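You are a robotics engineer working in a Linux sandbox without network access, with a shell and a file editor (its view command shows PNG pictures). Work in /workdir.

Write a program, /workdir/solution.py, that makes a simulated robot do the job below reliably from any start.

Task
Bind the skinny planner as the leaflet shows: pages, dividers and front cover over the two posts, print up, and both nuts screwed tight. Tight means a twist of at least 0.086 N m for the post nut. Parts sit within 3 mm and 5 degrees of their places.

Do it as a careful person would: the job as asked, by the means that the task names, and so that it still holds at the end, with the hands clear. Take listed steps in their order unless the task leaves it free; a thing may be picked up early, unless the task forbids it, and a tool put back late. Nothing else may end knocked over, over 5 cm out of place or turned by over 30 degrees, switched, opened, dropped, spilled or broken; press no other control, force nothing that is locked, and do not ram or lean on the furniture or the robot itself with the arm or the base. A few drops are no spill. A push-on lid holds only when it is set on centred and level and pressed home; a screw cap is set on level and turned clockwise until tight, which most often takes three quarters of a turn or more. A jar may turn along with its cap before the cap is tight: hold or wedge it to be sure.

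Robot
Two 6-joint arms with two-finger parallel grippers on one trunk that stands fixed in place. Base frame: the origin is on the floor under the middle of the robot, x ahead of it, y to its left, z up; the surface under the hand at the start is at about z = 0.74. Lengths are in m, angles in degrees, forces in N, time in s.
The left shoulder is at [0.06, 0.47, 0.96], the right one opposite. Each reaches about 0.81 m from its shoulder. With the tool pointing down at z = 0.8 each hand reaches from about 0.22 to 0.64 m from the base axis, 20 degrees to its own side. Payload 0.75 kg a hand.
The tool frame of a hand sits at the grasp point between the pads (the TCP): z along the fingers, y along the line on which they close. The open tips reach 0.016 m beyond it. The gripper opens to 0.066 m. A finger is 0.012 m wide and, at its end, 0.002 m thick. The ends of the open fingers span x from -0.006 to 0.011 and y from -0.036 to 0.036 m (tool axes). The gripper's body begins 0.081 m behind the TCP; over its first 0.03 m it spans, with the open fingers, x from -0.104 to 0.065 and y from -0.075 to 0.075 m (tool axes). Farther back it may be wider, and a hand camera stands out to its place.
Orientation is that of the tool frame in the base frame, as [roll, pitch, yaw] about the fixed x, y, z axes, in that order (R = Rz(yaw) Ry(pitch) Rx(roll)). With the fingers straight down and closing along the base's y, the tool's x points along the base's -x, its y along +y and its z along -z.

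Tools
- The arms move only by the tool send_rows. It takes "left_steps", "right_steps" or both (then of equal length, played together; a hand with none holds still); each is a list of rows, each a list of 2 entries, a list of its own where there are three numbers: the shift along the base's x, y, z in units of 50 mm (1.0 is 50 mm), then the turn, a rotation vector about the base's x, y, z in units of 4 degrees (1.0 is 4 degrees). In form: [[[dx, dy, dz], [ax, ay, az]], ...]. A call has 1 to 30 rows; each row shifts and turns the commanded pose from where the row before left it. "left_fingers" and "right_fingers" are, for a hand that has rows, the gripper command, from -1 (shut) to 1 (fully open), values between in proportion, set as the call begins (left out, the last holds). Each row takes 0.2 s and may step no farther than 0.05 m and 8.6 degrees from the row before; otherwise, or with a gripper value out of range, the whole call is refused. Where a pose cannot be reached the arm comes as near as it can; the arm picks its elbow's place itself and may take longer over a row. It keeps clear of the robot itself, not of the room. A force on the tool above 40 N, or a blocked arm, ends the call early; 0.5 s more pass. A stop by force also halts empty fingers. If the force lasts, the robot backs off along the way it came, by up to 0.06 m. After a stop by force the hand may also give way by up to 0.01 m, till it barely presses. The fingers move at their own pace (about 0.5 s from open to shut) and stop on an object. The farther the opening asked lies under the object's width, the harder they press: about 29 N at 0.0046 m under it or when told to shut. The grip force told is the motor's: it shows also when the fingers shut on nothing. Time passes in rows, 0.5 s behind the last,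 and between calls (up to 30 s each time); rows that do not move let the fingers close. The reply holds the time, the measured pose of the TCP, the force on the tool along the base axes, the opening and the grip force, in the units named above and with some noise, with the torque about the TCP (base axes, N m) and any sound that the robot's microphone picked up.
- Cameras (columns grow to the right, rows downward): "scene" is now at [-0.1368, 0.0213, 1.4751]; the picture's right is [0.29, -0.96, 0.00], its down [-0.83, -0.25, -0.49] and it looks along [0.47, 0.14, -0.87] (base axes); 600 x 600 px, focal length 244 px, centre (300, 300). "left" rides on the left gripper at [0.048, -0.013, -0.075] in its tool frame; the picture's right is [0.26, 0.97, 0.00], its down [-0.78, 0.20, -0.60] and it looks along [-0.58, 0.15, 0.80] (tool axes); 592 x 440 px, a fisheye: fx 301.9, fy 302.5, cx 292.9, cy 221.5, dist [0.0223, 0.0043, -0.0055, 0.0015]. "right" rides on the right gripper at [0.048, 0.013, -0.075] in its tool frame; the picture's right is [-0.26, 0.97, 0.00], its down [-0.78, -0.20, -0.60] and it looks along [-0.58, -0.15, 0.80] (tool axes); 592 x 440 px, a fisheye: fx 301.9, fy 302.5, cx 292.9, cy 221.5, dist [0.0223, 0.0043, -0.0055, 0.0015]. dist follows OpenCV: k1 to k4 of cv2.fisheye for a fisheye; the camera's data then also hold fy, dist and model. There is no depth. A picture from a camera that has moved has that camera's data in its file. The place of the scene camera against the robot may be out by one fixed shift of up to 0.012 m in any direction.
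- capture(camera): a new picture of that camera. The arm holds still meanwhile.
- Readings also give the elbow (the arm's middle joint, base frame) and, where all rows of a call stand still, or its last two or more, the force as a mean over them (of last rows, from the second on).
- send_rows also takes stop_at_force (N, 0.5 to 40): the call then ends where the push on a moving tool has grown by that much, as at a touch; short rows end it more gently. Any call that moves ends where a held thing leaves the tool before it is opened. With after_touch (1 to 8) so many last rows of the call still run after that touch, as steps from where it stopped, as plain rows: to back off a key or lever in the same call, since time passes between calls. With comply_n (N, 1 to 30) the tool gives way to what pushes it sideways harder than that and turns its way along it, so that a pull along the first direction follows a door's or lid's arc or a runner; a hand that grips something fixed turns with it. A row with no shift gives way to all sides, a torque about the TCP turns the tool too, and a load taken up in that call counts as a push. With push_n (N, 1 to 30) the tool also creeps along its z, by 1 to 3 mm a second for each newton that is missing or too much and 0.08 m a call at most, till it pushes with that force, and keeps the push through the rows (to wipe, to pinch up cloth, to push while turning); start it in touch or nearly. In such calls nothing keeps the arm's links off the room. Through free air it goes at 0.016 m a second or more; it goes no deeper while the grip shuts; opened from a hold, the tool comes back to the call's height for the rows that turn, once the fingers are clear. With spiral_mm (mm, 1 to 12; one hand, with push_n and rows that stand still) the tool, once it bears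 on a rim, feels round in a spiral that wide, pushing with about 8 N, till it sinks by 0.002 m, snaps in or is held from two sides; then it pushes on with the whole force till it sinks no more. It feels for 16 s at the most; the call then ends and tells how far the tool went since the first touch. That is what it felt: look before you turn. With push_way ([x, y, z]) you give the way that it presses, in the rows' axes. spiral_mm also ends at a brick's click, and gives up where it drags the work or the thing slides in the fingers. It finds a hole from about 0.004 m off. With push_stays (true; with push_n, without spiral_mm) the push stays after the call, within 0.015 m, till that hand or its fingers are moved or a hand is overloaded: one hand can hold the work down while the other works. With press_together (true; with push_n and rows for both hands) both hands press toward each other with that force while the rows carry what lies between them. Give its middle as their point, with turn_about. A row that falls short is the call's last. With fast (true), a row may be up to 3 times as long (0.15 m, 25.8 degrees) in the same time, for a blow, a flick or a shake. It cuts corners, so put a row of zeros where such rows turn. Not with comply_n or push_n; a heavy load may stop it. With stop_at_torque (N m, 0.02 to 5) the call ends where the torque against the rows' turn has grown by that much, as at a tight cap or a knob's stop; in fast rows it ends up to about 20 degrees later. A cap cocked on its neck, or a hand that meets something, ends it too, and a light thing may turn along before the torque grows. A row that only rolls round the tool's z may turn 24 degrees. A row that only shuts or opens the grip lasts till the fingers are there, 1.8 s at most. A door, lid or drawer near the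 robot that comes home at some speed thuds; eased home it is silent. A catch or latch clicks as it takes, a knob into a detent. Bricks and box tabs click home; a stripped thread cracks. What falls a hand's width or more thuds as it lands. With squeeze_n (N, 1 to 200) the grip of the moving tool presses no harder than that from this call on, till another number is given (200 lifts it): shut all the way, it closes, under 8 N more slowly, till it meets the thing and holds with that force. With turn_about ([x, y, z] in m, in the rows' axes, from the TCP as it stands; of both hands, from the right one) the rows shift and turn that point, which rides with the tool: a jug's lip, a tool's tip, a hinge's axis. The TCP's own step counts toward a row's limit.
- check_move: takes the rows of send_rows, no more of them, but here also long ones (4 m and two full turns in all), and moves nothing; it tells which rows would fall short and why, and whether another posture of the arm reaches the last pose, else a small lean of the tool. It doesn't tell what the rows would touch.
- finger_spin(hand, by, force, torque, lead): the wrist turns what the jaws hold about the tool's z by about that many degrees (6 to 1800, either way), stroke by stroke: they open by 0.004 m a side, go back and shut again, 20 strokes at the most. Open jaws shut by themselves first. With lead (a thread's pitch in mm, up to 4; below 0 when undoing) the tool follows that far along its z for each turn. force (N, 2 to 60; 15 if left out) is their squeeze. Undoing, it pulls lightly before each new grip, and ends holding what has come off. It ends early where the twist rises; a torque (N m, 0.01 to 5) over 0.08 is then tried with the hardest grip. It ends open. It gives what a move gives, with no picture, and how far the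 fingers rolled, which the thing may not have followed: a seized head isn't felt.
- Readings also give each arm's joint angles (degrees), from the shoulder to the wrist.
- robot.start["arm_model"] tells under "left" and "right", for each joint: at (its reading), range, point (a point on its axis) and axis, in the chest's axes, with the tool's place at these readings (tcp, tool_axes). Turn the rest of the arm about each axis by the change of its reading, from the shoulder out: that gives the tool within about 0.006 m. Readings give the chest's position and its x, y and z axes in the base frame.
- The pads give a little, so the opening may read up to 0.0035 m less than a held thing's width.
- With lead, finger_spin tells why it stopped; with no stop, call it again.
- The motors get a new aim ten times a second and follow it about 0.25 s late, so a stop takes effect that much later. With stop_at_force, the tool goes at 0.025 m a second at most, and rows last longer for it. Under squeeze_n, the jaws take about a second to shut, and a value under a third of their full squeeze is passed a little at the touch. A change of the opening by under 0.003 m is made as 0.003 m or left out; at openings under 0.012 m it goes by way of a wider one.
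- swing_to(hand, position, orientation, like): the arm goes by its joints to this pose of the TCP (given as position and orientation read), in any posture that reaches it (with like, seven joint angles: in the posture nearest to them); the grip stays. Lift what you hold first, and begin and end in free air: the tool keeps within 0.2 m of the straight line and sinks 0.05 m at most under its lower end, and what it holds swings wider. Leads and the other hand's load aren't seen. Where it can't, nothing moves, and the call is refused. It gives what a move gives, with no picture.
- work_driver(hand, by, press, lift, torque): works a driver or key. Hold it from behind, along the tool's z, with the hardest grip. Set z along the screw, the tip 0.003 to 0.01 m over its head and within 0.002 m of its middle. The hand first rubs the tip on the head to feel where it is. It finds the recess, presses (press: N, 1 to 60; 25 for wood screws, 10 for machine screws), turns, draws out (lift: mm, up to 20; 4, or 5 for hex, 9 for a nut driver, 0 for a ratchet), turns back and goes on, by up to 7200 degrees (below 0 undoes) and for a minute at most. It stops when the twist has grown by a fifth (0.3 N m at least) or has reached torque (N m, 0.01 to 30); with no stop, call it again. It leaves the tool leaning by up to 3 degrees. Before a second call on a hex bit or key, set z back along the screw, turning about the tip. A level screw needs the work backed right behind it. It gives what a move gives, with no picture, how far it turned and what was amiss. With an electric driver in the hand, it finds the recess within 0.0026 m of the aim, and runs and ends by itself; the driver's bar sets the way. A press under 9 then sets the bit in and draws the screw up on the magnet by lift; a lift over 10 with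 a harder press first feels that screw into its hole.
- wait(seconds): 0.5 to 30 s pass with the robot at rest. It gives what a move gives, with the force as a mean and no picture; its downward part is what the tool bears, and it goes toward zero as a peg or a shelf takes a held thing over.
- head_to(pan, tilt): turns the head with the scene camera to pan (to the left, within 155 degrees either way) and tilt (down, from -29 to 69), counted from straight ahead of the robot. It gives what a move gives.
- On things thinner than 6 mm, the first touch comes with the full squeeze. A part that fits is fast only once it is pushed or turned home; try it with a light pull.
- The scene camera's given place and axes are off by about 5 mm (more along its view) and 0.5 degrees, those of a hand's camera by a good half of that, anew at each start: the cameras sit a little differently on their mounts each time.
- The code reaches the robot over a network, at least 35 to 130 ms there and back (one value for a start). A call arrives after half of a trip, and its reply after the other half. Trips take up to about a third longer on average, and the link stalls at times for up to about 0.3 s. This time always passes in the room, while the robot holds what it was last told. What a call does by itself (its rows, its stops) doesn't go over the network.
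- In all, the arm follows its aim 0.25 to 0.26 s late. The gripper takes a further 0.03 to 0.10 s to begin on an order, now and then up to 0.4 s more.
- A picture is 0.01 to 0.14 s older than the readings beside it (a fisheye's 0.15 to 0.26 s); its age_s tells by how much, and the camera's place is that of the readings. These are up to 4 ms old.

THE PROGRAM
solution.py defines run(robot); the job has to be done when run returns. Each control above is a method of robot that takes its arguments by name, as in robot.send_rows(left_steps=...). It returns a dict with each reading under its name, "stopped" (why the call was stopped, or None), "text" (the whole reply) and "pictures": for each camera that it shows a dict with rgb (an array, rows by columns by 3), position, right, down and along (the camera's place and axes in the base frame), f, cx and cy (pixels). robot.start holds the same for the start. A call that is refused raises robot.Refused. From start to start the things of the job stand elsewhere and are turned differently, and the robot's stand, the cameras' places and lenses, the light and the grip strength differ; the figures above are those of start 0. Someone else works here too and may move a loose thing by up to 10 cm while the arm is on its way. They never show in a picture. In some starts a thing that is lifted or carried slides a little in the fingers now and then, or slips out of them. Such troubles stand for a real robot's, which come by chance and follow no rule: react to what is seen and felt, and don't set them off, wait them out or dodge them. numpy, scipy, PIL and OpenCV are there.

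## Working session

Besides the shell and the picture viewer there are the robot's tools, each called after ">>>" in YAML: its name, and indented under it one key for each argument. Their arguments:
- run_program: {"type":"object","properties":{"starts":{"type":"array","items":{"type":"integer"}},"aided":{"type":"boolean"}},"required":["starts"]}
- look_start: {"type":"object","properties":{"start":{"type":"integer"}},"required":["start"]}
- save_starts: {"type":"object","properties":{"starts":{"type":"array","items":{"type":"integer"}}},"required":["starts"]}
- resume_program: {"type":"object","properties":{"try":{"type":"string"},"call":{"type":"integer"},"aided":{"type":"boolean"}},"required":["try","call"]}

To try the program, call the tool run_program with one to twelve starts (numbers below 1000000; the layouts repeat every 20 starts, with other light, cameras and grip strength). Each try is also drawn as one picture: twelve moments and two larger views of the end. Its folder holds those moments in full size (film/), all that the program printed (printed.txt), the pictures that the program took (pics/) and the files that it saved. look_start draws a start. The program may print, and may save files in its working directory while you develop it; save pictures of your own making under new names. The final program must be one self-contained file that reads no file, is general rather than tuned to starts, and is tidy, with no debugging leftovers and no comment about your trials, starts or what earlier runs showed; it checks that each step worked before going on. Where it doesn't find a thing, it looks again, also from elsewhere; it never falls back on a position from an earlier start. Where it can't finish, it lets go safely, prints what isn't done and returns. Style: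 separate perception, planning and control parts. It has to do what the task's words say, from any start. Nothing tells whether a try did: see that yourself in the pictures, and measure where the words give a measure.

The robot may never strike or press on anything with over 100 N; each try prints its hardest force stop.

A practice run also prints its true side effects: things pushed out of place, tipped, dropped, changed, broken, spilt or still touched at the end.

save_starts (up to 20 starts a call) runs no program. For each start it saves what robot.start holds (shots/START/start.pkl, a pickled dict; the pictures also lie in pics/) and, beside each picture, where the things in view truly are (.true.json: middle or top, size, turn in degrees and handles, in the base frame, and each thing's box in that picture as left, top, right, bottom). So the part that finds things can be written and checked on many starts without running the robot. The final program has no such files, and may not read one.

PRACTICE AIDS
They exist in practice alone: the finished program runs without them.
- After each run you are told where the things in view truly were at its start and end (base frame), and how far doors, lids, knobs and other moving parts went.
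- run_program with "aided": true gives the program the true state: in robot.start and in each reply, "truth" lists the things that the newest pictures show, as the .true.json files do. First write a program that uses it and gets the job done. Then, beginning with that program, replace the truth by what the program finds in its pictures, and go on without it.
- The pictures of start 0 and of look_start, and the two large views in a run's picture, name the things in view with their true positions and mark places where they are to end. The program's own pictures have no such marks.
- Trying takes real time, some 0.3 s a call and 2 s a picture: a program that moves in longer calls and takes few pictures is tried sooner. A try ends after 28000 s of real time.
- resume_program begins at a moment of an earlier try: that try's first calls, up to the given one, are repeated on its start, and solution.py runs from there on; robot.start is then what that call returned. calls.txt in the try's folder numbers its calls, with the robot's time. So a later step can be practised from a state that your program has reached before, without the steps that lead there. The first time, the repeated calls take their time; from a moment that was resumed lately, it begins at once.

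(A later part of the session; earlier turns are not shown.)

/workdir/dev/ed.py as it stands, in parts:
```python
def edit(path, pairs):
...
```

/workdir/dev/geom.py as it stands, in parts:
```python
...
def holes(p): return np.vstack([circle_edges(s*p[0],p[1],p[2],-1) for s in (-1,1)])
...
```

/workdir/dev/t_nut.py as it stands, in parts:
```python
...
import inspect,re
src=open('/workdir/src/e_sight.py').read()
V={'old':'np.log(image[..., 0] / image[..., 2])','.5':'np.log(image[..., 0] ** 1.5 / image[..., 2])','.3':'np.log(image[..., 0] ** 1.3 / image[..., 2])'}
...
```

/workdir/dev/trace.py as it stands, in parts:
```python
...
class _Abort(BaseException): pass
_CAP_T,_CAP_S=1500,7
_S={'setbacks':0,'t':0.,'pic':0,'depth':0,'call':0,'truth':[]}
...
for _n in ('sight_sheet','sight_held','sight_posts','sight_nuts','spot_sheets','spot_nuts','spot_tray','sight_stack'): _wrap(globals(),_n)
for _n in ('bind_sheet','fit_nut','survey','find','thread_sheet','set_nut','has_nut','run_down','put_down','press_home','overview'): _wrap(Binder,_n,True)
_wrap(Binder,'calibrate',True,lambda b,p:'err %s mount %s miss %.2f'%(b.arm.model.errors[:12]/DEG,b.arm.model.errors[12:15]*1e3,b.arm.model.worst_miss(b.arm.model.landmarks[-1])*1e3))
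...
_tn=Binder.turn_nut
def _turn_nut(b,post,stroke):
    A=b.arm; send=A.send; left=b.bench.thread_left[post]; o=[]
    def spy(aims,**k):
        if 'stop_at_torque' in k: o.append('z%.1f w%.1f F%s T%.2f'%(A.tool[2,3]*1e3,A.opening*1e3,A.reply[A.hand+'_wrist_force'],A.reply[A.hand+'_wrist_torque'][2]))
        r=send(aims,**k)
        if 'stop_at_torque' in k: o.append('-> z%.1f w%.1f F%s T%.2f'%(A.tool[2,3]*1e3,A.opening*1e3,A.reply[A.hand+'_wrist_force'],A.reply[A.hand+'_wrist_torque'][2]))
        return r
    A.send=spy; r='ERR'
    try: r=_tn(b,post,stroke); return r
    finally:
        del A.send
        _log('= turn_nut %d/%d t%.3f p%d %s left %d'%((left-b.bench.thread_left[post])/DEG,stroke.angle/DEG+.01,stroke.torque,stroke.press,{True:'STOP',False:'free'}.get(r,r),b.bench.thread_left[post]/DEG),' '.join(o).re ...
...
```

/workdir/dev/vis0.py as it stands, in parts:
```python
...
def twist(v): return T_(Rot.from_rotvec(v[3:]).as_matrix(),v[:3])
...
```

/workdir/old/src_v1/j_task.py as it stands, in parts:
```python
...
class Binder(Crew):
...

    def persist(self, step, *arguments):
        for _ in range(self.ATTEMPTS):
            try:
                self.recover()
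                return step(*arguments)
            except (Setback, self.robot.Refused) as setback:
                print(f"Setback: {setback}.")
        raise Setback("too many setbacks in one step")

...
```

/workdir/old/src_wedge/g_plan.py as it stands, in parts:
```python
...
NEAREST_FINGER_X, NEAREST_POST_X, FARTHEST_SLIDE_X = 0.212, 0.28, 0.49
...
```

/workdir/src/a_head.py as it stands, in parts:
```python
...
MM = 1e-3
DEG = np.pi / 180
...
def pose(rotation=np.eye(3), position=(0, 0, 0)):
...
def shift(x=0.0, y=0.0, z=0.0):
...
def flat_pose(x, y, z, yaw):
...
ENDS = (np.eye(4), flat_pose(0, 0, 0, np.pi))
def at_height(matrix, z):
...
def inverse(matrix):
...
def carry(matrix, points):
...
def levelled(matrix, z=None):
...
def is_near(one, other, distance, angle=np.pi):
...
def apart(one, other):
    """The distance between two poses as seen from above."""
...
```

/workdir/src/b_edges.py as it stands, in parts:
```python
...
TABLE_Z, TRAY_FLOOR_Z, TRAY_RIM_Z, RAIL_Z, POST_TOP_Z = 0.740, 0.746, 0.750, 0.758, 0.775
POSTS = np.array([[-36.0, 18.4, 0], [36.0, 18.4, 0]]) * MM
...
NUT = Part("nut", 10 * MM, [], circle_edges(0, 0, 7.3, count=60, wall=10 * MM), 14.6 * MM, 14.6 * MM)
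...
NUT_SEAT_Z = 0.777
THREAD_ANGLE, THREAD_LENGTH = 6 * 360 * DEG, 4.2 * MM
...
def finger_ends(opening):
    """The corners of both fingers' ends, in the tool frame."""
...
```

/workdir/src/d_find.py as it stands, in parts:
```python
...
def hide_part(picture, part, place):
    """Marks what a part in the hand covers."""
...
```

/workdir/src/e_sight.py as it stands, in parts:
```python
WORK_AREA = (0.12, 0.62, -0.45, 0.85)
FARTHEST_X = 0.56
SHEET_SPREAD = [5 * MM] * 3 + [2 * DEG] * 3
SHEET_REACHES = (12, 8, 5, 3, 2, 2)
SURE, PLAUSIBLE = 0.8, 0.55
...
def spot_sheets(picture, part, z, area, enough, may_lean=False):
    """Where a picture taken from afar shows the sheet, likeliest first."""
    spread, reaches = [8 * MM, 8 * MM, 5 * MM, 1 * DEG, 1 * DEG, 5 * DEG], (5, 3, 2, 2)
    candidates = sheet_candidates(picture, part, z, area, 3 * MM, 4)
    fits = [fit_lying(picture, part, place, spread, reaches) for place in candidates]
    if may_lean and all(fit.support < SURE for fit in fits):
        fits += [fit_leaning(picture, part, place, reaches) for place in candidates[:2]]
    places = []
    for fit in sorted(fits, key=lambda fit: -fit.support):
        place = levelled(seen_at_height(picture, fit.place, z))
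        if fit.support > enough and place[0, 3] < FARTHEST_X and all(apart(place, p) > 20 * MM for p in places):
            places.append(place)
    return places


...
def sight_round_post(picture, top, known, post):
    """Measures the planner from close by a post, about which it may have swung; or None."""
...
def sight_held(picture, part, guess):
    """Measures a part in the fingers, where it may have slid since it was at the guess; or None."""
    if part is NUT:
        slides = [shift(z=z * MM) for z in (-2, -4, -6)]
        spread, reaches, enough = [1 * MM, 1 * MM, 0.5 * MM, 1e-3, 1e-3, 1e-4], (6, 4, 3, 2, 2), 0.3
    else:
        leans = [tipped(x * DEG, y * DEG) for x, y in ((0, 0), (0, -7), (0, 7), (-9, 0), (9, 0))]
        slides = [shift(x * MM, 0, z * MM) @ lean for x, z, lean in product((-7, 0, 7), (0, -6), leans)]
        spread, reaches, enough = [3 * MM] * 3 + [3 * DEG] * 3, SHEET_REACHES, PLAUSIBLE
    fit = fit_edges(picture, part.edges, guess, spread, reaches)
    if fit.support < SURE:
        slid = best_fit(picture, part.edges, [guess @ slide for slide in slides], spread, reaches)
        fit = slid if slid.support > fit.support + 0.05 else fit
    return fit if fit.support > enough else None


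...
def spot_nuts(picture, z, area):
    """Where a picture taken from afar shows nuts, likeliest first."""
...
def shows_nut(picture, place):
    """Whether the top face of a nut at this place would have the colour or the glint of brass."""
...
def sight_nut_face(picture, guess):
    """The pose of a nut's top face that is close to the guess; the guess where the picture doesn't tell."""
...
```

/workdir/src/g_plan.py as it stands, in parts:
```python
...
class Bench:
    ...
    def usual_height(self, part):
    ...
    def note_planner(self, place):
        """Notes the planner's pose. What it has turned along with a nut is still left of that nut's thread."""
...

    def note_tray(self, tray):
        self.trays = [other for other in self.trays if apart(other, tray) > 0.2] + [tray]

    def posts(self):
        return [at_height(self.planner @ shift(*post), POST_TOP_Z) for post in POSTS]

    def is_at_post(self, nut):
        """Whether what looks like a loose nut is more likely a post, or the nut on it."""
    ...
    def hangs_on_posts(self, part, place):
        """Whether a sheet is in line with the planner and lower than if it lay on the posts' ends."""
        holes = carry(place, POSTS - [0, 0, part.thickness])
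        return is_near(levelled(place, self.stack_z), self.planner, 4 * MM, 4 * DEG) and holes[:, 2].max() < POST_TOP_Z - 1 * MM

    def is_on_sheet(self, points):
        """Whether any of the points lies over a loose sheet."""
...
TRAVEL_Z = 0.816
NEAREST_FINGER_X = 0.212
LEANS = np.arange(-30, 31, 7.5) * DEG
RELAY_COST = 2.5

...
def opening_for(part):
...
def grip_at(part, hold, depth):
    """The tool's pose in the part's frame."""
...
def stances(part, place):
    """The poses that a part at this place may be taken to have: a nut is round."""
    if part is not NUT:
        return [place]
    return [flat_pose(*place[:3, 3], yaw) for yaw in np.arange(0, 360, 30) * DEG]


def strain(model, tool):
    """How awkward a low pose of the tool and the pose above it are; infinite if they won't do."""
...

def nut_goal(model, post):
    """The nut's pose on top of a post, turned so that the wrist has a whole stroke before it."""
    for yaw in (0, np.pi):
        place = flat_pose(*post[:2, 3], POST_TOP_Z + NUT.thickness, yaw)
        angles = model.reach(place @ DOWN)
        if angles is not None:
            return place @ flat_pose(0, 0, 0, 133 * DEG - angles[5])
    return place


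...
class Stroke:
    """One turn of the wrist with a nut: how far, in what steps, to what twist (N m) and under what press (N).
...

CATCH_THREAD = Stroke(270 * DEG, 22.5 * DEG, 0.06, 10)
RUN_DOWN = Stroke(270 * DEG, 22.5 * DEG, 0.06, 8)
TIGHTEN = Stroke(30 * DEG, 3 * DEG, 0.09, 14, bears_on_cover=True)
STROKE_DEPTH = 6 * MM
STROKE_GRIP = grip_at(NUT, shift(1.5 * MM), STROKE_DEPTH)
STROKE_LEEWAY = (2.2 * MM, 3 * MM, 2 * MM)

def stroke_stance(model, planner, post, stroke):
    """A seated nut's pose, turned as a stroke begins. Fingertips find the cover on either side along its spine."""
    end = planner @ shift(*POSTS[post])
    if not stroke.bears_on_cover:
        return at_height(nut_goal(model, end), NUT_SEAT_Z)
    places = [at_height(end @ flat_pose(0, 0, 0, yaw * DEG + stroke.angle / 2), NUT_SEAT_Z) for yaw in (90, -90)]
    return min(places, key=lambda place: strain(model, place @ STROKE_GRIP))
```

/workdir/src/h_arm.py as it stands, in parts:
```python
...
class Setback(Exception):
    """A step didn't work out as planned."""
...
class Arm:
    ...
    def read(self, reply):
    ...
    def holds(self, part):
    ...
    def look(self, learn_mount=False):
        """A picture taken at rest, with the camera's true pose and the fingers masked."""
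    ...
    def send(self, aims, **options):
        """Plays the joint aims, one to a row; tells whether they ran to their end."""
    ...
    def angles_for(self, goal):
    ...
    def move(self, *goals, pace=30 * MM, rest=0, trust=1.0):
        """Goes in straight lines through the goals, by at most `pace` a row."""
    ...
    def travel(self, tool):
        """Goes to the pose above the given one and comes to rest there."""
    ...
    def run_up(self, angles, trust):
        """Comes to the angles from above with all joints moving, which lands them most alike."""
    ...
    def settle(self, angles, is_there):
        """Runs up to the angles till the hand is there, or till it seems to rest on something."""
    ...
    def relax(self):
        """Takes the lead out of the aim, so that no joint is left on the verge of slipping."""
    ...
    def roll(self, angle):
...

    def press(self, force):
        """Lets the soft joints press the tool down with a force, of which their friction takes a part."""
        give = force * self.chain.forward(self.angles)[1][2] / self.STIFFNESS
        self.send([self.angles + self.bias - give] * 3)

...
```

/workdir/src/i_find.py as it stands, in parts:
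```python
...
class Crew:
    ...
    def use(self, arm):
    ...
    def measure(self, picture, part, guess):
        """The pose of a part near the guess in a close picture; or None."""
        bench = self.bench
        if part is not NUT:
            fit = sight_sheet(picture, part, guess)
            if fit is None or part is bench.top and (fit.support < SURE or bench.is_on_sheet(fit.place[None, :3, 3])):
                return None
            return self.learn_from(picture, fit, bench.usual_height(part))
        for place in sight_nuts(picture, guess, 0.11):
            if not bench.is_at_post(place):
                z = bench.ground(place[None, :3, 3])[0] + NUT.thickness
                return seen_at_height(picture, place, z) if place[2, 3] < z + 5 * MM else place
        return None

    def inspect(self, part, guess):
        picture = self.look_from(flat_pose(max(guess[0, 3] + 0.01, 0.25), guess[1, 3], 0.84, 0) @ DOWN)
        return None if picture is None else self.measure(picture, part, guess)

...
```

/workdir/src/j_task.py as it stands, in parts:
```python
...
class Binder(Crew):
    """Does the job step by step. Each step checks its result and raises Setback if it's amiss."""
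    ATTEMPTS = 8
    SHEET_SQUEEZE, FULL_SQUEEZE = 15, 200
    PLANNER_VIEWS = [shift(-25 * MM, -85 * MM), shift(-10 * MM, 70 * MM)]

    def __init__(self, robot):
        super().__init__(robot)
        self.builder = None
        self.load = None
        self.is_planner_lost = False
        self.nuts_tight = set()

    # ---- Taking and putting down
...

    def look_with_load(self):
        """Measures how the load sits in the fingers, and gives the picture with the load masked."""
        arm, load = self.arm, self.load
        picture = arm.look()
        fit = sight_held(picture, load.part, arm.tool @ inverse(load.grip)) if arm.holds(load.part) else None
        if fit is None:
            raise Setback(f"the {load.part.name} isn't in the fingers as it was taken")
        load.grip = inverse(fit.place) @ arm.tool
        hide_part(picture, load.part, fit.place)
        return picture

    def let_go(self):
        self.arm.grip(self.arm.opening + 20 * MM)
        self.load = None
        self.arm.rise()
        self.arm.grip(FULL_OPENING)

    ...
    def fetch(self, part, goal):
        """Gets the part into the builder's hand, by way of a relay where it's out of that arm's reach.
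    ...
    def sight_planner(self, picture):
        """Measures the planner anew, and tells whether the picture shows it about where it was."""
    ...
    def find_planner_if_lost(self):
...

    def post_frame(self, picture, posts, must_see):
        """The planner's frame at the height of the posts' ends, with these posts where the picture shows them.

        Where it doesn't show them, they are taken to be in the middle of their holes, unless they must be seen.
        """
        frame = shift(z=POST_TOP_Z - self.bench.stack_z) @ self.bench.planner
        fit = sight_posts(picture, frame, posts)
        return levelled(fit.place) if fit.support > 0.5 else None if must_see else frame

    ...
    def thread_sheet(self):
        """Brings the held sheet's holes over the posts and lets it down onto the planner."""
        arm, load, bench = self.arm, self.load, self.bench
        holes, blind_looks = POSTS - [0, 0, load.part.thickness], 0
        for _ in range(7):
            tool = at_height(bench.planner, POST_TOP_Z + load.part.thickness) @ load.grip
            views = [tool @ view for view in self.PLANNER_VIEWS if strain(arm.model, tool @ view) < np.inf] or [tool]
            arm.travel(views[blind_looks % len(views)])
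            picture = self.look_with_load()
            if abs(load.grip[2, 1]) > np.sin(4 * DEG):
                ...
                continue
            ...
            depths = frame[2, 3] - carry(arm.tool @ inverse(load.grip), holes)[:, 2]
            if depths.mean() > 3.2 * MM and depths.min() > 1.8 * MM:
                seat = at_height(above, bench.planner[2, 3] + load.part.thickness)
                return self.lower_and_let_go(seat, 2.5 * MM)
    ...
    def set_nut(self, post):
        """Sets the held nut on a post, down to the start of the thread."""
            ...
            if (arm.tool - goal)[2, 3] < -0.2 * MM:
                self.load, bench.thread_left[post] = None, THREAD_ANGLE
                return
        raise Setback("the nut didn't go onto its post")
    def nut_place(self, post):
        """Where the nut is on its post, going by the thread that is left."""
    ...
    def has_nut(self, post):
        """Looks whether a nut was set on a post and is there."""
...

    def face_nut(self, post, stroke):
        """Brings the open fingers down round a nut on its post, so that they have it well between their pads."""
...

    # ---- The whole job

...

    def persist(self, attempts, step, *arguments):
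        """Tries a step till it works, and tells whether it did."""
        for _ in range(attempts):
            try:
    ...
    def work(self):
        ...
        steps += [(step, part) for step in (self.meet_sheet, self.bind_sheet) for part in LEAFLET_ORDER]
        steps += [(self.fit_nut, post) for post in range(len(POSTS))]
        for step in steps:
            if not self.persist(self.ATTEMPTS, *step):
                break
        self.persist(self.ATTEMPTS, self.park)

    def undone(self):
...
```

```bash
cd /workdir && python - <<'EOF'
exec(open('/workdir/dev/ed.py').read())
edit('src/e_sight.py',[("FARTHEST_X = 0.56\n",""),
("fit.support > enough and place[0, 3] < FARTHEST_X and all(apart(place, p) > 20 * MM for p in places)","fit.support > enough and all(apart(place, other) > 20 * MM for other in places)")])
edit('src/g_plan.py',[
('''    def posts(self):
''','''    def is_before_leaflet(self, place):
        """Whether a place is on this side of the leaflet, which stands behind the trays and shows the same parts."""
        return place[0, 3] < np.mean([tray[0, 3] for tray in self.trays] or [0.39]) + 0.17

    def posts(self):
'''),
('''        holes = carry(place, POSTS - [0, 0, part.thickness])
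        return is_near(levelled(place, self.stack_z), self.planner, 4 * MM, 4 * DEG) and holes[:, 2].max() < POST_TOP_Z - 1 * MM
''','''        is_in_line = is_near(levelled(place, self.stack_z), self.planner, 4 * MM, 4 * DEG)
        return is_in_line and carry(place, POSTS)[:, 2].max() - part.thickness < POST_TOP_Z - 1 * MM
'''),
("NEAREST_FINGER_X = 0.212\n","NEAREST_FINGER_X = 0.212\nNEAREST_POST_X = 0.27\n"),
('''def nut_goal(model, post):
    """The nut's pose on top of a post, turned so that the wrist has a whole stroke before it."""''',
'''def nut_goal(model, post, roll=133 * DEG):
    """The nut's pose on top of a post, turned so that the wrist is rolled back for a stroke."""'''),
("133 * DEG - angles[5])","roll - angles[5])"),
(('CATCH_THREAD = ','STROKE_DEPTH = '),'''CATCH_THREAD = Stroke(270 * DEG, 22.5 * DEG, 0.06, 10)
RUN_DOWN = Stroke(334 * DEG, 22.5 * DEG, 0.06, 12)
SNUG_UP = Stroke(54 * DEG, 6 * DEG, 0.15, 16, bears_on_cover=True)
FEEL_FOR_END = replace(SNUG_UP, angle=30 * DEG, step=3 * DEG, torque=0.11)
FULL_TWIST = replace(FEEL_FOR_END, torque=0.4)
'''),
("at_height(nut_goal(model, end), NUT_SEAT_Z)","at_height(nut_goal(model, end, stroke.angle / 2), NUT_SEAT_Z)"),
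])
edit('src/i_find.py',[
(('        if part is not NUT:\n            return spot_sheets(','    def note_tray'),'''        if part is NUT:
            places = [place for place in spot_nuts(picture, bench.usual_height(NUT), area) if not bench.is_at_post(place)
                      and all(apart(place, other) > 20 * MM for other in bench.places[NUT])]
        else:
            places = spot_sheets(picture, part, bench.usual_height(part), area, PLAUSIBLE, part is not bench.top)
        return list(filter(bench.is_before_leaflet, places))

'''),
('''            if fit is None or part is bench.top and (fit.support < SURE or bench.is_on_sheet(fit.place[None, :3, 3])):
                return None
''','''            if fit is None or not bench.is_before_leaflet(fit.place):
                return None
            if part is bench.top and (fit.support < SURE or bench.is_on_sheet(fit.place[None, :3, 3])):
                return None
'''),
("            if not bench.is_at_post(place):\n                z =","            if bench.is_before_leaflet(place) and not bench.is_at_post(place):\n                z ="),
("flat_pose(max(guess[0, 3] + 0.01, 0.25), guess[1, 3], 0.84, 0)","flat_pose(np.clip(guess[0, 3] + 0.01, 0.25, 0.46), guess[1, 3], 0.84, 0)"),
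])
edit('src/j_task.py',[
("    ATTEMPTS = 8\n","    ATTEMPTS = 10\n"),
("        self.nuts_tight = set()\n","        self.twist_stops = {}\n        self.nuts_tight = set()\n"),
(('    def look_with_load','    def let_go'),'''    def look_with_load(self):
        """Measures how the load sits in the fingers, and gives the picture with the load masked.

        A nut can be too dark to measure there; it's then taken to sit as it did.
        """
        arm, load = self.arm, self.load
        picture = arm.look()
        fit = sight_held(picture, load.part, arm.tool @ inverse(load.grip))
        if not arm.holds(load.part) or fit is None and load.part is not NUT:
            raise Setback(f"the {load.part.name} isn't in the fingers as it was taken")
        if fit is not None:
            load.grip = inverse(fit.place) @ arm.tool
        hide_part(picture, load.part, arm.tool @ inverse(load.grip))
        return picture

'''),
('''    def post_frame(''','''    def make_room(self):
        """Slides the planner away from the trunk where the hand would have no room to turn over a post."""
        bench = self.bench
        lack = NEAREST_POST_X - min(post[0, 3] for post in bench.posts())
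        if lack <= 0:
            return
        arm, way = self.use(self.builder), shift(lack + 20 * MM)
        grips = [grip_at(bench.top, end, 12 * MM) for end in ENDS]
        grip = min(grips, key=lambda grip: strain(arm.model, bench.planner @ grip))
        arm.travel(bench.planner @ grip)
        if not self.sight_planner(arm.look()):
            raise Setback("the planner isn't where it was")
        arm.move(shift(z=14 * MM) @ bench.planner @ grip, pace=8 * MM)
        arm.move(bench.planner @ grip, pace=3 * MM, rest=1, trust=0.0)
        arm.grip(0, squeeze_n=self.SHEET_SQUEEZE)
        if not arm.holds(bench.top):
            raise Setback("the fingers didn't close on the planner")
        arm.move(way @ arm.tool, pace=4 * MM, rest=1, trust=0.0)
        bench.planner = way @ bench.planner
        self.let_go()
        if not self.sight_planner(arm.look()):
            raise Setback("the planner didn't get to where it was slid")

    def post_frame('''),
('''            if depths.mean() > 3.2 * MM and depths.min() > 1.8 * MM:
''','''            is_on_stack = carry(arm.tool, finger_ends(arm.opening))[:, 2].min() < bench.stack_z + 1.5 * MM
            if depths.min() > 1.8 * MM and (depths.mean() > 3.2 * MM or is_on_stack):
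'''),
("                self.load, bench.thread_left[post] = None, THREAD_ANGLE\n","                self.load, bench.thread_left[post], self.twist_stops[post] = None, THREAD_ANGLE, 0\n"),
(('    def face_nut','    # ---- The whole job'),'''    def straddle_nut(self, post, stroke):
        """Brings the open fingers down round a nut on its post, and tells whether they have it between their pads."""
        arm, bench = self.arm, self.bench
        angles = arm.angles_for(stroke_stance(arm.model, bench.planner, post, stroke) @ STROKE_GRIP)
        arm.grip(opening_for(NUT))
        arm.roll(angles[5] - arm.angles[5])
        arm.run_up(angles, 0.6)
        for _ in range(4):
            arm.relax()
            picture = arm.look()
            fit = sight_round_post(picture, bench.top, bench.planner, POSTS[post])
            top = self.nut_place(post)[2, 3]
            if fit is None or not shows_nut(picture, at_height(fit.place @ shift(*POSTS[post]), top)):
                return False
            bench.note_planner(fit.place)
            nut = sight_nut_face(picture, self.nut_place(post))
            stance = stroke_stance(arm.model, bench.planner, post, stroke)
            tool = pose(stance[:3, :3], [*nut[:2, 3], NUT_SEAT_Z + fit.place[2, 3] - bench.stack_z]) @ STROKE_GRIP
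            if (np.abs(inverse(tool) @ arm.tool)[:3, 3] < STROKE_LEEWAY).all():
                return True
            arm.settle(arm.angles_for(tool), lambda: is_near(arm.tool, tool, 1.3 * MM))
        arm.relax()
        return True

    def face_nut(self, post, stroke):
        """Gets ready for a stroke, with a look from above if the planner has moved since the last."""
        if not (self.straddle_nut(post, stroke) or self.has_nut(post) and self.straddle_nut(post, stroke)):
            raise Setback("the nut isn't between the fingers")

    def turn_nut(self, post, stroke, home=None):
        """One clockwise stroke with the nut; tells whether the twist has ended it.

        A stroke drags the planner along a little. Given a home, the post is drawn back towards it.
        """
        arm, bench = self.arm, self.bench
        arm.grip(0, squeeze_n=self.FULL_SQUEEZE)
        if not arm.holds(NUT):
            raise Setback("the fingers didn't close on the nut on its post")
        gripped = arm.tool
        if stroke.bears_on_cover:
            arm.grip(NUT.width + 4 * MM)
            arm.move(shift(z=STROKE_DEPTH - NUT.thickness - 1 * MM) @ arm.tool, pace=1.5 * MM, trust=0.0)
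        arm.press(stroke.press)
        if stroke.bears_on_cover:
            arm.grip(0)
        start = arm.angles[5]
        is_stopped = arm.twist(stroke.angle, stroke.step, stroke.torque)
        bench.thread_left[post] -= start - arm.angles[5]
        bench.turned_nut = post
        arm.relax()
        if home is not None:
            way = np.clip((home - bench.posts()[post] + gripped - arm.tool)[:2, 3], -12 * MM, 12 * MM)
            if np.linalg.norm(way) > 6 * MM:
                arm.move(shift(*way) @ arm.tool, pace=3 * MM, rest=1, trust=0.0)
                arm.relax()
            bench.planner = shift(*(arm.tool - gripped)[:2, 3]) @ bench.planner
        arm.grip(NUT.width + 6 * MM)
        arm.move(shift(z=9 * MM) @ arm.tool, trust=0.0)
        return is_stopped

    def run_down(self, post, home):
        """Spins the nut down its thread till it's nearly seated, or till the twist keeps rising."""
        left, stops = self.bench.thread_left, 0
        for _ in range(12):
            if left[post] < 120 * DEG or stops == 2:
                return
            self.face_nut(post, RUN_DOWN)
            stroke = replace(RUN_DOWN, angle=min(RUN_DOWN.angle, left[post] - 90 * DEG))
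            stops = stops + 1 if self.turn_nut(post, stroke, home) else 0
        raise Setback("the planner turns along with the nut")

    def tighten(self, post):
        """Turns the nut on till the twist has ended two strokes, then twice with all that the grip can give.

        With the fingertips pressing the stack, the nut goes about three quarters of a turn past its seat.
        A stroke in which the planner turns along doesn't count, and the press is raised.
        """
        left, stops, press, full_twists = self.bench.thread_left, self.twist_stops, SNUG_UP.press, 0
        self.face_nut(post, SNUG_UP)
        while full_twists < 2:
            if left[post] < -900 * DEG or press > 32:
                raise Setback("the nut doesn't get tight")
            stroke = SNUG_UP if left[post] > -180 * DEG else FEEL_FOR_END if stops[post] < 2 else FULL_TWIST
            is_stopped = self.turn_nut(post, replace(stroke, press=press))
            counted = left[post]
            self.face_nut(post, SNUG_UP)
            if left[post] > counted + 8 * DEG:
                press += 3
            else:
                stops[post] += is_stopped and stroke is FEEL_FOR_END
                full_twists += stroke is FULL_TWIST

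    def fit_nut(self, post):
        self.find_planner_if_lost()
        self.make_room()
        home = self.bench.posts()[post]
        if not self.has_nut(post):
            self.fetch(NUT, nut_goal(self.builder.model, home))
            self.set_nut(post)
            self.turn_nut(post, CATCH_THREAD)
            if not self.has_nut(post):
                raise Setback("the nut didn't stay on its post")
        self.run_down(post, home)
        self.tighten(post)
        if not self.has_nut(post):
            raise Setback("the nut isn't on its post")
        self.nuts_tight.add(post)

'''),
('''        steps += [(self.fit_nut, post) for post in range(len(POSTS))]
        for step in steps:
            if not self.persist(self.ATTEMPTS, *step):
                break
        self.persist(self.ATTEMPTS, self.park)
''','''        if all(self.persist(*step) for step in steps):
            for post in range(len(POSTS)):
                self.persist(self.fit_nut, post)
        self.persist(self.park)
'''),
("    def persist(self, attempts, step, *arguments):","    def persist(self, step, *arguments):"),
("        for _ in range(attempts):","        for _ in range(self.ATTEMPTS):"),
])
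edit('src/h_arm.py',[('''    def press(self, force):''','''    def twist(self, angle, step, torque):
        """Rolls the wrist clockwise, by `step` a row; tells whether the torque's growth has ended that."""
        angle = min(angle, self.aim[5] - self.chain.limits[5, 0] - 5 * DEG)
        count = int(np.ceil(angle / step))
        aims = [self.aim - self.WRIST * angle * min(row / count, 1) for row in range(1, count + 3)]
        is_stopped = not self.send(aims, stop_at_torque=torque)
        if is_stopped and "torque" not in str(self.reply["stopped"]):
            raise Setback(f"the {self.hand} wrist fell short ({self.reply['stopped'] or 'out of reach'})")
        return is_stopped

    def press(self, force):''')])
edit('dev/trace.py',[("def _turn_nut(b,post,stroke):","def _turn_nut(b,post,stroke,*a):"),("r=_tn(b,post,stroke);","r=_tn(b,post,stroke,*a);"),
("'run_down','put_down'","'run_down','tighten','make_room','put_down'"),("_CAP_T,_CAP_S=1500,7","_CAP_T,_CAP_S=2200,9")])
EOF
python dev/build.py && python dev/lint.py; python dev/build.py dev/trace.py
```

```text
2076 lines
undefined []
unused ['run']
attrs? []
long [1505]
2193 lines
```

>>> run_program:
  starts: [200,214,219,210,411,406,401,408,412,413,417,404]
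  aided: true

```text
start 200: the program ran to its end; ended at 1676 s after 1070 calls; force stops 0; side effects: none; picture: runs/023_start200/film.png
truly, at the start (base frame, m): back cover middle [0.342, 0.254, 0.757], turned -20.0 degrees; note page block middle [0.325, 0.515, 0.76], turned -92.0 degrees; teal tab divider middle [0.344, -0.141, 0.759], turned -95.0 degrees; week page block middle [0.322, 0.429, 0.76], turned -92.0 degrees; orange tab divider middle [0.358, 0.031, 0.759], turned -95.0 degrees; month page block middle [0.327, 0.601, 0.76], turned -92.0 degrees; striped front cover middle [0.345, -0.055, 0.759], turned -95.0 degrees; post nut middle [0.227, 0.422, 0.751], turned -62.0 degrees; post nut middle [0.241, -0.046, 0.751], turned 85.0 degrees; cover tray middle [0.33, -0.053, 0.749], turned -95.0 degrees; planner leaflet middle [0.645, 0.236, 0.873], turned -100.0 degrees; folded teal t-shirt middle [0.53, -0.405, 0.771], turned -89.0 degrees; page tray middle [0.31, 0.515, 0.749], turned -92.0 degrees; folded teal t-shirt middle [0.54, -0.401, 0.75], turned -91.0 degrees
truly, at the end (base frame, m): back cover middle [0.347, 0.294, 0.757], turned -171.0 degrees; note page block middle [0.347, 0.293, 0.745], turned -172.0 degrees; teal tab divider middle [0.348, 0.289, 0.749], turned -171.0 degrees; orange tab divider middle [0.348, 0.289, 0.757], turned -171.0 degrees; striped front cover middle [0.347, 0.295, 0.765], turned -171.0 degrees; post nut middle [0.36, 0.332, 0.772], turned -23.0 degrees; post nut middle [0.371, 0.261, 0.772], turned -174.0 degrees; page tray middle [0.31, 0.515, 0.749], turned -92.0 degrees; folded teal t-shirt middle [0.53, -0.405, 0.771], turned -89.0 degrees; folded teal t-shirt middle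 [0.54, -0.401, 0.75], turned -91.0 degrees; cover tray middle [0.33, -0.053, 0.749], turned -95.0 degrees; planner leaflet middle [0.645, 0.236, 0.873], turned -100.0 degrees
The planner is bound and both nuts are tight.

start 214: the program ran to its end; ended at 1654 s after 1079 calls; force stops 0; side effects: none; picture: runs/023_start214/film.png
truly, at the start (base frame, m): back cover middle [0.301, 0.241, 0.757], turned -95.0 degrees; note page block middle [0.351, 0.458, 0.76], turned -81.0 degrees; teal tab divider middle [0.374, -0.176, 0.759], turned -84.0 degrees; week page block middle [0.365, 0.374, 0.76], turned -81.0 degrees; orange tab divider middle [0.356, -0.005, 0.759], turned -84.0 degrees; month page block middle [0.338, 0.543, 0.76], turned -81.0 degrees; striped front cover middle [0.359, -0.091, 0.759], turned -84.0 degrees; post nut middle [0.246, 0.371, 0.751], turned -147.0 degrees; post nut middle [0.255, -0.101, 0.751], turned 96.0 degrees; cover tray middle [0.345, -0.093, 0.749], turned -84.0 degrees; planner leaflet middle [0.613, 0.23, 0.873], turned -90.0 degrees; page tray middle [0.336, 0.456, 0.749], turned -81.0 degrees; folded teal t-shirt middle [0.53, -0.405, 0.771], turned -89.0 degrees; folded teal t-shirt middle [0.54, -0.401, 0.75], turned -91.0 degrees
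truly, at the end (base frame, m): back cover middle [0.307, 0.27, 0.757], turned -175.0 degrees; teal tab divider middle [0.307, 0.264, 0.749], turned -175.0 degrees; orange tab divider middle [0.307, 0.264, 0.757], turned -176.0 degrees; month page block middle [0.307, 0.27, 0.761], turned -176.0 degrees; striped front cover middle [0.307, 0.27, 0.765], turned -176.0 degrees; post nut middle [0.322, 0.308, 0.772], turned -32.0 degrees; post nut middle [0.329, 0.236, 0.772], turned -94.0 degrees; page tray middle [0.335, 0.467, 0.749], turned -83.0 degrees; folded teal t-shirt middle [0.53, -0.405, 0.771], turned -89.0 degrees; folded teal t-shirt middle [0.54, -0.401, 0.75], turned -91.0 degrees; planner leaflet middle [0.613, 0.23, 0.873], turned -90.0 degrees; cover tray middle [0.345, -0.093, 0.749], turned -84.0 degrees
The planner is bound and both nuts are tight.

start 219: the program ran to its end; ended at 1669 s after 1016 calls; force stops 0; side effects: none; picture: runs/023_start219/film.png
truly, at the start (base frame, m): back cover middle [0.351, 0.135, 0.757], turned -24.0 degrees; note page block middle [0.399, 0.5, 0.76], turned -101.0 degrees; teal tab divider middle [0.422, -0.191, 0.759], turned -92.0 degrees; week page block middle [0.383, 0.415, 0.76], turned -101.0 degrees; orange tab divider middle [0.429, -0.019, 0.759], turned -92.0 degrees; month page block middle [0.414, 0.584, 0.76], turned -101.0 degrees; striped front cover middle [0.42, -0.105, 0.759], turned -92.0 degrees; post nut middle [0.295, 0.519, 0.751], turned 79.0 degrees; post nut middle [0.315, -0.101, 0.751], turned 88.0 degrees; cover tray middle [0.405, -0.104, 0.749], turned -92.0 degrees; folded teal t-shirt middle [0.58, -0.454, 0.771], turned -89.0 degrees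; folded teal t-shirt middle [0.59, -0.45, 0.75], turned -91.0 degrees
truly, at the end (base frame, m): back cover middle [0.332, 0.248, 0.757], turned -176.0 degrees; teal tab divider middle [0.332, 0.243, 0.749], turned -176.0 degrees; week page block middle [0.333, 0.249, 0.753], turned -176.0 degrees; orange tab divider middle [0.333, 0.243, 0.757], turned -177.0 degrees; month page block middle [0.332, 0.249, 0.761], turned -177.0 degrees; striped front cover middle [0.332, 0.25, 0.765], turned -177.0 degrees; post nut middle [0.348, 0.286, 0.772], turned 114.0 degrees; post nut middle [0.353, 0.214, 0.772], turned -162.0 degrees; page tray middle [0.384, 0.503, 0.749], turned -101.0 degrees; folded teal t-shirt middle [0.58, -0.454, 0.771], turned -89.0 degrees; folded teal t-shirt middle [0.59, -0.45, 0.75], turned -91.0 degrees; cover tray middle [0.405, -0.104, 0.749], turned -92.0 degrees
The planner is bound and both nuts are tight.

start 210: the program ran to its end; ended at 1934 s after 1195 calls; force stops 0; side effects: none; picture: runs/023_start210/film.png
truly, at the start (base frame, m): back cover middle [0.379, 0.146, 0.757], turned 172.0 degrees; note page block middle [0.391, 0.451, 0.76], turned -82.0 degrees; teal tab divider middle [0.422, -0.257, 0.759], turned -83.0 degrees; week page block middle [0.404, 0.366, 0.76], turned -82.0 degrees; orange tab divider middle [0.402, -0.086, 0.759], turned -83.0 degrees; month page block middle [0.378, 0.536, 0.76], turned -82.0 degrees; striped front cover middle [0.406, -0.172, 0.759], turned -83.0 degrees; post nut middle [0.31, 0.418, 0.751], turned -95.0 degrees; post nut middle [0.302, -0.185, 0.751], turned 97.0 degrees; cover tray middle [0.391, -0.174, 0.749], turned -83.0 degrees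; folded teal t-shirt middle [0.58, -0.505, 0.771], turned -89.0 degrees; folded teal t-shirt middle [0.59, -0.501, 0.75], turned -91.0 degrees
truly, at the end (base frame, m): back cover middle [0.356, 0.228, 0.757], turned 111.0 degrees; note page block middle [0.356, 0.228, 0.745], turned 112.0 degrees; teal tab divider middle [0.351, 0.226, 0.749], turned 112.0 degrees; week page block middle [0.356, 0.228, 0.753], turned 112.0 degrees; orange tab divider middle [0.351, 0.226, 0.757], turned 112.0 degrees; month page block middle [0.356, 0.228, 0.761], turned 112.0 degrees; striped front cover middle [0.356, 0.228, 0.765], turned 112.0 degrees; post nut middle [0.396, 0.224, 0.772], turned 66.0 degrees; post nut middle [0.329, 0.198, 0.772], turned -56.0 degrees; page tray middle [0.376, 0.449, 0.749], turned -82.0 degrees; cover tray middle [0.391, -0.173, 0.749], turned -84.0 degrees; folded teal t-shirt middle [0.58, -0.505, 0.771], turned -89.0 degrees; folded teal t-shirt middle [0.59, -0.501, 0.75], turned -91.0 degrees
Setback: the left arm fell short (stopped in row 7 (left hand): the held thing left the tool; the commanded pose is now the measured one).
Setback: the left arm fell short (stopped in row 8 (left hand): the held thing left the tool; the commanded pose is now the measured one).
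The planner is bound and both nuts are tight.

start 411: the program ran to its end; ended at 1698 s after 1072 calls; force stops 0; side effects: none; picture: runs/023_start411/film.png
truly, at the start (base frame, m): back cover middle [0.309, 0.19, 0.757], turned 97.0 degrees; note page block middle [0.362, 0.445, 0.76], turned -87.0 degrees; teal tab divider middle [0.34, -0.215, 0.759], turned -95.0 degrees; week page block middle [0.367, 0.359, 0.76], turned -87.0 degrees; orange tab divider middle [0.355, -0.044, 0.759], turned -95.0 degrees; month page block middle [0.358, 0.531, 0.76], turned -87.0 degrees; striped front cover middle [0.342, -0.129, 0.759], turned -95.0 degrees; post nut middle [0.278, 0.339, 0.751], turned -152.0 degrees; post nut middle [0.237, -0.12, 0.751], turned 85.0 degrees; cover tray middle [0.327, -0.128, 0.749], turned -95.0 degrees; planner leaflet middle [0.645, 0.169, 0.873], turned -88.0 degrees; page tray middle [0.347, 0.444, 0.749], turned -87.0 degrees
truly, at the end (base frame, m): back cover middle [0.334, 0.219, 0.757], turned -4.0 degrees; teal tab divider middle [0.334, 0.224, 0.749], turned -3.0 degrees; week page block middle [0.333, 0.219, 0.753], turned -4.0 degrees; orange tab divider middle [0.334, 0.225, 0.757], turned -4.0 degrees; month page block middle [0.334, 0.22, 0.761], turned -4.0 degrees; striped front cover middle [0.334, 0.22, 0.765], turned -4.0 degrees; post nut middle [0.314, 0.185, 0.772], turned -5.0 degrees; post nut middle [0.318, 0.257, 0.772], turned -36.0 degrees; page tray middle [0.347, 0.444, 0.749], turned -87.0 degrees; folded teal t-shirt middle [0.53, -0.455, 0.771], turned -89.0 degrees; folded teal t-shirt middle [0.54, -0.451, 0.75], turned -91.0 degrees; cover tray middle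 [0.327, -0.127, 0.749], turned -95.0 degrees
Setback: the fingers didn't get down round the front cover.
The planner is bound and both nuts are tight.

start 406: the program ran to its end; ended at 1480 s after 942 calls; force stops 0; side effects: none; picture: runs/023_start406/film.png
truly, at the start (base frame, m): back cover middle [0.334, 0.305, 0.757], turned -89.0 degrees; note page block middle [0.352, 0.599, 0.76], turned -82.0 degrees; teal tab divider middle [0.36, -0.104, 0.759], turned -88.0 degrees; week page block middle [0.363, 0.514, 0.76], turned -82.0 degrees; orange tab divider middle [0.355, 0.068, 0.759], turned -88.0 degrees; month page block middle [0.34, 0.684, 0.76], turned -82.0 degrees; striped front cover middle [0.352, -0.018, 0.759], turned -88.0 degrees; post nut middle [0.249, 0.57, 0.751], turned -76.0 degrees; post nut middle [0.264, -0.038, 0.751], turned 110.0 degrees; cover tray middle [0.337, -0.018, 0.749], turned -88.0 degrees; planner leaflet middle [0.643, 0.263, 0.873], turned -83.0 degrees; folded teal t-shirt middle [0.53, -0.354, 0.771], turned -89.0 degrees; folded teal t-shirt middle [0.54, -0.35, 0.75], turned -91.0 degrees; page tray middle [0.337, 0.597, 0.749], turned -82.0 degrees
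truly, at the end (base frame, m): back cover middle [0.334, 0.31, 0.757], turned 171.0 degrees; teal tab divider middle [0.334, 0.305, 0.749], turned 170.0 degrees; week page block middle [0.334, 0.311, 0.753], turned 170.0 degrees; orange tab divider middle [0.333, 0.305, 0.757], turned 170.0 degrees; month page block middle [0.334, 0.311, 0.761], turned 170.0 degrees; striped front cover middle [0.334, 0.311, 0.765], turned 170.0 degrees; post nut middle [0.358, 0.342, 0.772], turned 5.0 degrees; post nut middle [0.347, 0.271, 0.772], turned -149.0 degrees; page tray middle [0.337, 0.597, 0.749], turned -82.0 degrees; folded teal t-shirt middle [0.53, -0.354, 0.771], turned -89.0 degrees; folded teal t-shirt middle [0.54, -0.35, 0.75], turned -91.0 degrees; planner leaflet middle [0.643, 0.263, 0.873], turned -83.0 degrees
The planner is bound and both nuts are tight.

start 401: the program ran to its end; ended at 861 s after 434 calls; force stops 0; side effects: none; picture: runs/023_start401/film.png
truly, at the start (base frame, m): back cover middle [0.439, 0.24, 0.757], turned 125.0 degrees; note page block middle [0.387, 0.571, 0.76], turned -97.0 degrees; teal tab divider middle [0.385, -0.123, 0.759], turned -87.0 degrees; week page block middle [0.377, 0.486, 0.76], turned -97.0 degrees; orange tab divider middle [0.376, 0.049, 0.759], turned -87.0 degrees; month page block middle [0.398, 0.657, 0.76], turned -97.0 degrees; striped front cover middle [0.375, -0.037, 0.759], turned -87.0 degrees; post nut middle [0.286, 0.523, 0.751], turned -22.0 degrees; post nut middle [0.287, -0.033, 0.751], turned 138.0 degrees; cover tray middle [0.36, -0.038, 0.749], turned -87.0 degrees; planner leaflet middle [0.686, 0.274, 0.873], turned -82.0 degrees; page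 tray middle [0.372, 0.573, 0.749], turned -97.0 degrees
truly, at the end (base frame, m): back cover middle [0.432, 0.244, 0.757], turned 127.0 degrees; note page block middle [0.433, 0.245, 0.745], turned 126.0 degrees; teal tab divider middle [0.454, 0.214, 0.76], turned 127.0 degrees; week page block middle [0.377, 0.486, 0.76], turned -97.0 degrees; orange tab divider middle [0.377, 0.048, 0.759], turned -90.0 degrees; month page block middle [0.398, 0.657, 0.76], turned -97.0 degrees; striped front cover middle [0.375, -0.037, 0.759], turned -87.0 degrees; post nut middle [0.286, 0.523, 0.751], turned -22.0 degrees; post nut middle [0.287, -0.033, 0.751], turned 138.0 degrees; planner leaflet middle [0.686, 0.274, 0.873], turned -82.0 degrees; cover tray middle [0.36, -0.038, 0.749], turned -87.0 degrees; folded teal t-shirt middle [0.58, -0.355, 0.771], turned -89.0 degrees; page tray middle [0.372, 0.573, 0.749], turned -97.0 degrees; folded teal t-shirt middle [0.59, -0.351, 0.75], turned -91.0 degrees
Setback: the left arm fell short (stopped in row 5 (left hand): the held thing left the tool; the commanded pose is now the measured one).
Setback: the fingers didn't get down round the teal divider.
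Setback: the fingers didn't get down round the teal divider.
Setback: the fingers didn't get down round the teal divider.
Setback: the fingers didn't get down round the teal divider.
Setback: the teal divider can't be found or reached.
Setback: the teal divider can't be found or reached.
Setback: the teal divider can't be found or reached.
Setback: the fingers didn't get down round the teal divider.
Setback: the left arm can't reach [0.5 0.2 0.8].
ABORTED by dev cap

start 408: the program ran to its end; ended at 1685 s after 1049 calls; force stops 0; side effects: none; picture: runs/023_start408/film.png
truly, at the start (base frame, m): back cover middle [0.349, 0.26, 0.757], turned -73.0 degrees; note page block middle [0.353, 0.491, 0.76], turned -89.0 degrees; teal tab divider middle [0.349, -0.097, 0.759], turned -94.0 degrees; week page block middle [0.353, 0.405, 0.76], turned -89.0 degrees; orange tab divider middle [0.362, 0.074, 0.759], turned -94.0 degrees; month page block middle [0.352, 0.577, 0.76], turned -89.0 degrees; striped front cover middle [0.35, -0.011, 0.759], turned -94.0 degrees; post nut middle [0.252, 0.397, 0.751], turned -167.0 degrees; post nut middle [0.246, -0.003, 0.751], turned 86.0 degrees; cover tray middle [0.335, -0.01, 0.749], turned -94.0 degrees; planner leaflet middle [0.618, 0.239, 0.873], turned -91.0 degrees; page tray middle [0.338, 0.491, 0.749], turned -89.0 degrees
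truly, at the end (base frame, m): back cover middle [0.358, 0.301, 0.757], turned -135.0 degrees; teal tab divider middle [0.361, 0.296, 0.749], turned -135.0 degrees; week page block middle [0.358, 0.302, 0.753], turned -135.0 degrees; orange tab divider middle [0.362, 0.297, 0.757], turned -135.0 degrees; month page block middle [0.359, 0.3, 0.761], turned -135.0 degrees; striped front cover middle [0.359, 0.3, 0.765], turned -135.0 degrees; post nut middle [0.345, 0.339, 0.772], turned -5.0 degrees; post nut middle [0.396, 0.288, 0.772], turned -102.0 degrees; page tray middle [0.338, 0.493, 0.749], turned -89.0 degrees; folded teal t-shirt middle [0.53, -0.404, 0.771], turned -89.0 degrees; folded teal t-shirt middle [0.54, -0.4, 0.75], turned -91.0 degrees; planner leaflet middle [0.618, 0.239, 0.873], turned -91.0 degrees
The planner is bound and both nuts are tight.

start 412: the program ran to its end; ended at 1739 s after 1130 calls; force stops 0; side effects: none; picture: runs/023_start412/film.png
truly, at the start (base frame, m): back cover middle [0.406, 0.179, 0.757], turned -63.0 degrees; note page block middle [0.377, 0.41, 0.76], turned -91.0 degrees; teal tab divider middle [0.415, -0.175, 0.759], turned -93.0 degrees; week page block middle [0.375, 0.324, 0.76], turned -91.0 degrees; orange tab divider middle [0.424, -0.004, 0.759], turned -93.0 degrees; month page block middle [0.379, 0.496, 0.76], turned -91.0 degrees; striped front cover middle [0.414, -0.089, 0.759], turned -93.0 degrees; post nut middle [0.29, 0.4, 0.751], turned 108.0 degrees; post nut middle [0.309, -0.084, 0.751], turned 87.0 degrees; cover tray middle [0.399, -0.088, 0.749], turned -93.0 degrees; page tray middle [0.362, 0.41, 0.749], turned -91.0 degrees; planner leaflet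 middle [0.686, 0.131, 0.873], turned -88.0 degrees; folded teal t-shirt middle [0.58, -0.504, 0.771], turned -89.0 degrees; folded teal t-shirt middle [0.59, -0.5, 0.75], turned -91.0 degrees
truly, at the end (base frame, m): back cover middle [0.429, 0.211, 0.757], turned -160.0 degrees; note page block middle [0.429, 0.212, 0.745], turned -161.0 degrees; teal tab divider middle [0.43, 0.208, 0.749], turned -161.0 degrees; week page block middle [0.429, 0.213, 0.753], turned -161.0 degrees; orange tab divider middle [0.43, 0.207, 0.757], turned -161.0 degrees; month page block middle [0.428, 0.213, 0.761], turned -161.0 degrees; striped front cover middle [0.428, 0.212, 0.765], turned -161.0 degrees; post nut middle [0.434, 0.252, 0.772], turned -103.0 degrees; post nut middle [0.459, 0.184, 0.772], turned -164.0 degrees; page tray middle [0.362, 0.411, 0.749], turned -91.0 degrees; folded teal t-shirt middle [0.58, -0.504, 0.771], turned -89.0 degrees; folded teal t-shirt middle [0.59, -0.5, 0.75], turned -91.0 degrees; cover tray middle [0.399, -0.089, 0.749], turned -93.0 degrees
The planner is bound and both nuts are tight.

start 413: the program ran to its end; ended at 1686 s after 1140 calls; force stops 0; side effects: none; picture: runs/023_start413/film.png
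truly, at the start (base frame, m): back cover middle [0.404, 0.14, 0.757], turned -134.0 degrees; note page block middle [0.417, 0.408, 0.76], turned -89.0 degrees; teal tab divider middle [0.408, -0.192, 0.759], turned -87.0 degrees; week page block middle [0.419, 0.322, 0.76], turned -89.0 degrees; orange tab divider middle [0.398, -0.021, 0.759], turned -87.0 degrees; month page block middle [0.415, 0.494, 0.76], turned -89.0 degrees; striped front cover middle [0.397, -0.107, 0.759], turned -87.0 degrees; post nut middle [0.317, 0.379, 0.751], turned -133.0 degrees; post nut middle [0.293, -0.113, 0.751], turned 93.0 degrees; cover tray middle [0.382, -0.108, 0.749], turned -87.0 degrees; planner leaflet middle [0.681, 0.171, 0.873], turned -89.0 degrees; folded teal t-shirt middle [0.58, -0.454, 0.771], turned -89.0 degrees; page tray middle [0.402, 0.408, 0.749], turned -89.0 degrees; folded teal t-shirt middle [0.59, -0.45, 0.75], turned -91.0 degrees
truly, at the end (base frame, m): back cover middle [0.377, 0.161, 0.757], turned 154.0 degrees; note page block middle [0.377, 0.16, 0.745], turned 155.0 degrees; teal tab divider middle [0.375, 0.155, 0.749], turned 155.0 degrees; week page block middle [0.378, 0.162, 0.753], turned 155.0 degrees; orange tab divider middle [0.375, 0.155, 0.757], turned 155.0 degrees; month page block middle [0.377, 0.16, 0.761], turned 155.0 degrees; striped front cover middle [0.377, 0.161, 0.765], turned 155.0 degrees; post nut middle [0.409, 0.186, 0.772], turned 39.0 degrees; post nut middle [0.378, 0.121, 0.772], turned -68.0 degrees; page tray middle [0.402, 0.408, 0.749], turned -89.0 degrees; folded teal t-shirt middle [0.58, -0.454, 0.771], turned -89.0 degrees; cover tray middle [0.383, -0.108, 0.749], turned -87.0 degrees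; folded teal t-shirt middle [0.59, -0.45, 0.75], turned -91.0 degrees
Setback: the fingers didn't get down round the front cover.
The planner is bound and both nuts are tight.

start 417: the program ran to its end; ended at 2056 s after 1234 calls; force stops 0; side effects: none; picture: runs/023_start417/film.png
truly, at the start (base frame, m): back cover middle [0.413, 0.135, 0.757], turned 41.0 degrees; note page block middle [0.458, 0.387, 0.76], turned -98.0 degrees; teal tab divider middle [0.447, -0.224, 0.759], turned -88.0 degrees; week page block middle [0.446, 0.302, 0.76], turned -98.0 degrees; orange tab divider middle [0.44, -0.052, 0.759], turned -88.0 degrees; month page block middle [0.471, 0.472, 0.76], turned -98.0 degrees; striped front cover middle [0.438, -0.138, 0.759], turned -88.0 degrees; post nut middle [0.354, 0.402, 0.751], turned 82.0 degrees; post nut middle [0.323, -0.125, 0.751], turned 136.0 degrees; cover tray middle [0.423, -0.138, 0.749], turned -88.0 degrees; page tray middle [0.443, 0.389, 0.749], turned -98.0 degrees; planner leaflet middle [0.719, 0.126, 0.873], turned -91.0 degrees
truly, at the end (base frame, m): back cover middle [0.368, 0.223, 0.757], turned -123.0 degrees; note page block middle [0.367, 0.222, 0.745], turned -123.0 degrees; teal tab divider middle [0.372, 0.219, 0.749], turned -123.0 degrees; week page block middle [0.368, 0.223, 0.753], turned -123.0 degrees; orange tab divider middle [0.372, 0.22, 0.757], turned -123.0 degrees; month page block middle [0.367, 0.223, 0.761], turned -123.0 degrees; striped front cover middle [0.368, 0.223, 0.765], turned -123.0 degrees; post nut middle [0.347, 0.258, 0.772], turned 29.0 degrees; post nut middle [0.408, 0.219, 0.772], turned -111.0 degrees; page tray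 middle [0.444, 0.393, 0.749], turned -99.0 degrees; cover tray middle [0.423, -0.136, 0.749], turned -88.0 degrees; folded teal t-shirt middle [0.63, -0.505, 0.771], turned -89.0 degrees; folded teal t-shirt middle [0.64, -0.501, 0.75], turned -91.0 degrees
The planner is bound and both nuts are tight.

start 404: the program ran to its end; ended at 1651 s after 1028 calls; force stops 0; side effects: none; picture: runs/023_start404/film.png
truly, at the start (base frame, m): back cover middle [0.448, 0.162, 0.757], turned -100.0 degrees; note page block middle [0.397, 0.43, 0.76], turned -88.0 degrees; teal tab divider middle [0.399, -0.21, 0.759], turned -83.0 degrees; week page block middle [0.399, 0.344, 0.76], turned -88.0 degrees; orange tab divider middle [0.379, -0.039, 0.759], turned -83.0 degrees; month page block middle [0.394, 0.516, 0.76], turned -88.0 degrees; striped front cover middle [0.384, -0.125, 0.759], turned -83.0 degrees; post nut middle [0.282, 0.386, 0.751], turned 23.0 degrees; post nut middle [0.279, -0.137, 0.751], turned 97.0 degrees; cover tray middle [0.369, -0.127, 0.749], turned -83.0 degrees
truly, at the end (base frame, m): back cover middle [0.424, 0.203, 0.757], turned -168.0 degrees; note page block middle [0.424, 0.203, 0.745], turned -169.0 degrees; teal tab divider middle [0.425, 0.199, 0.749], turned -169.0 degrees; week page block middle [0.424, 0.204, 0.753], turned -169.0 degrees; orange tab divider middle [0.425, 0.198, 0.757], turned -169.0 degrees; month page block middle [0.424, 0.203, 0.761], turned -169.0 degrees; striped front cover middle [0.424, 0.204, 0.765], turned -169.0 degrees; post nut middle [0.434, 0.242, 0.772], turned -165.0 degrees; post nut middle [0.45, 0.172, 0.772], turned -39.0 degrees; page tray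 middle [0.382, 0.429, 0.749], turned -88.0 degrees; cover tray middle [0.369, -0.127, 0.749], turned -83.0 degrees; folded teal t-shirt middle [0.58, -0.455, 0.771], turned -89.0 degrees; folded teal t-shirt middle [0.59, -0.451, 0.75], turned -91.0 degrees
The planner is bound and both nuts are tight.
```

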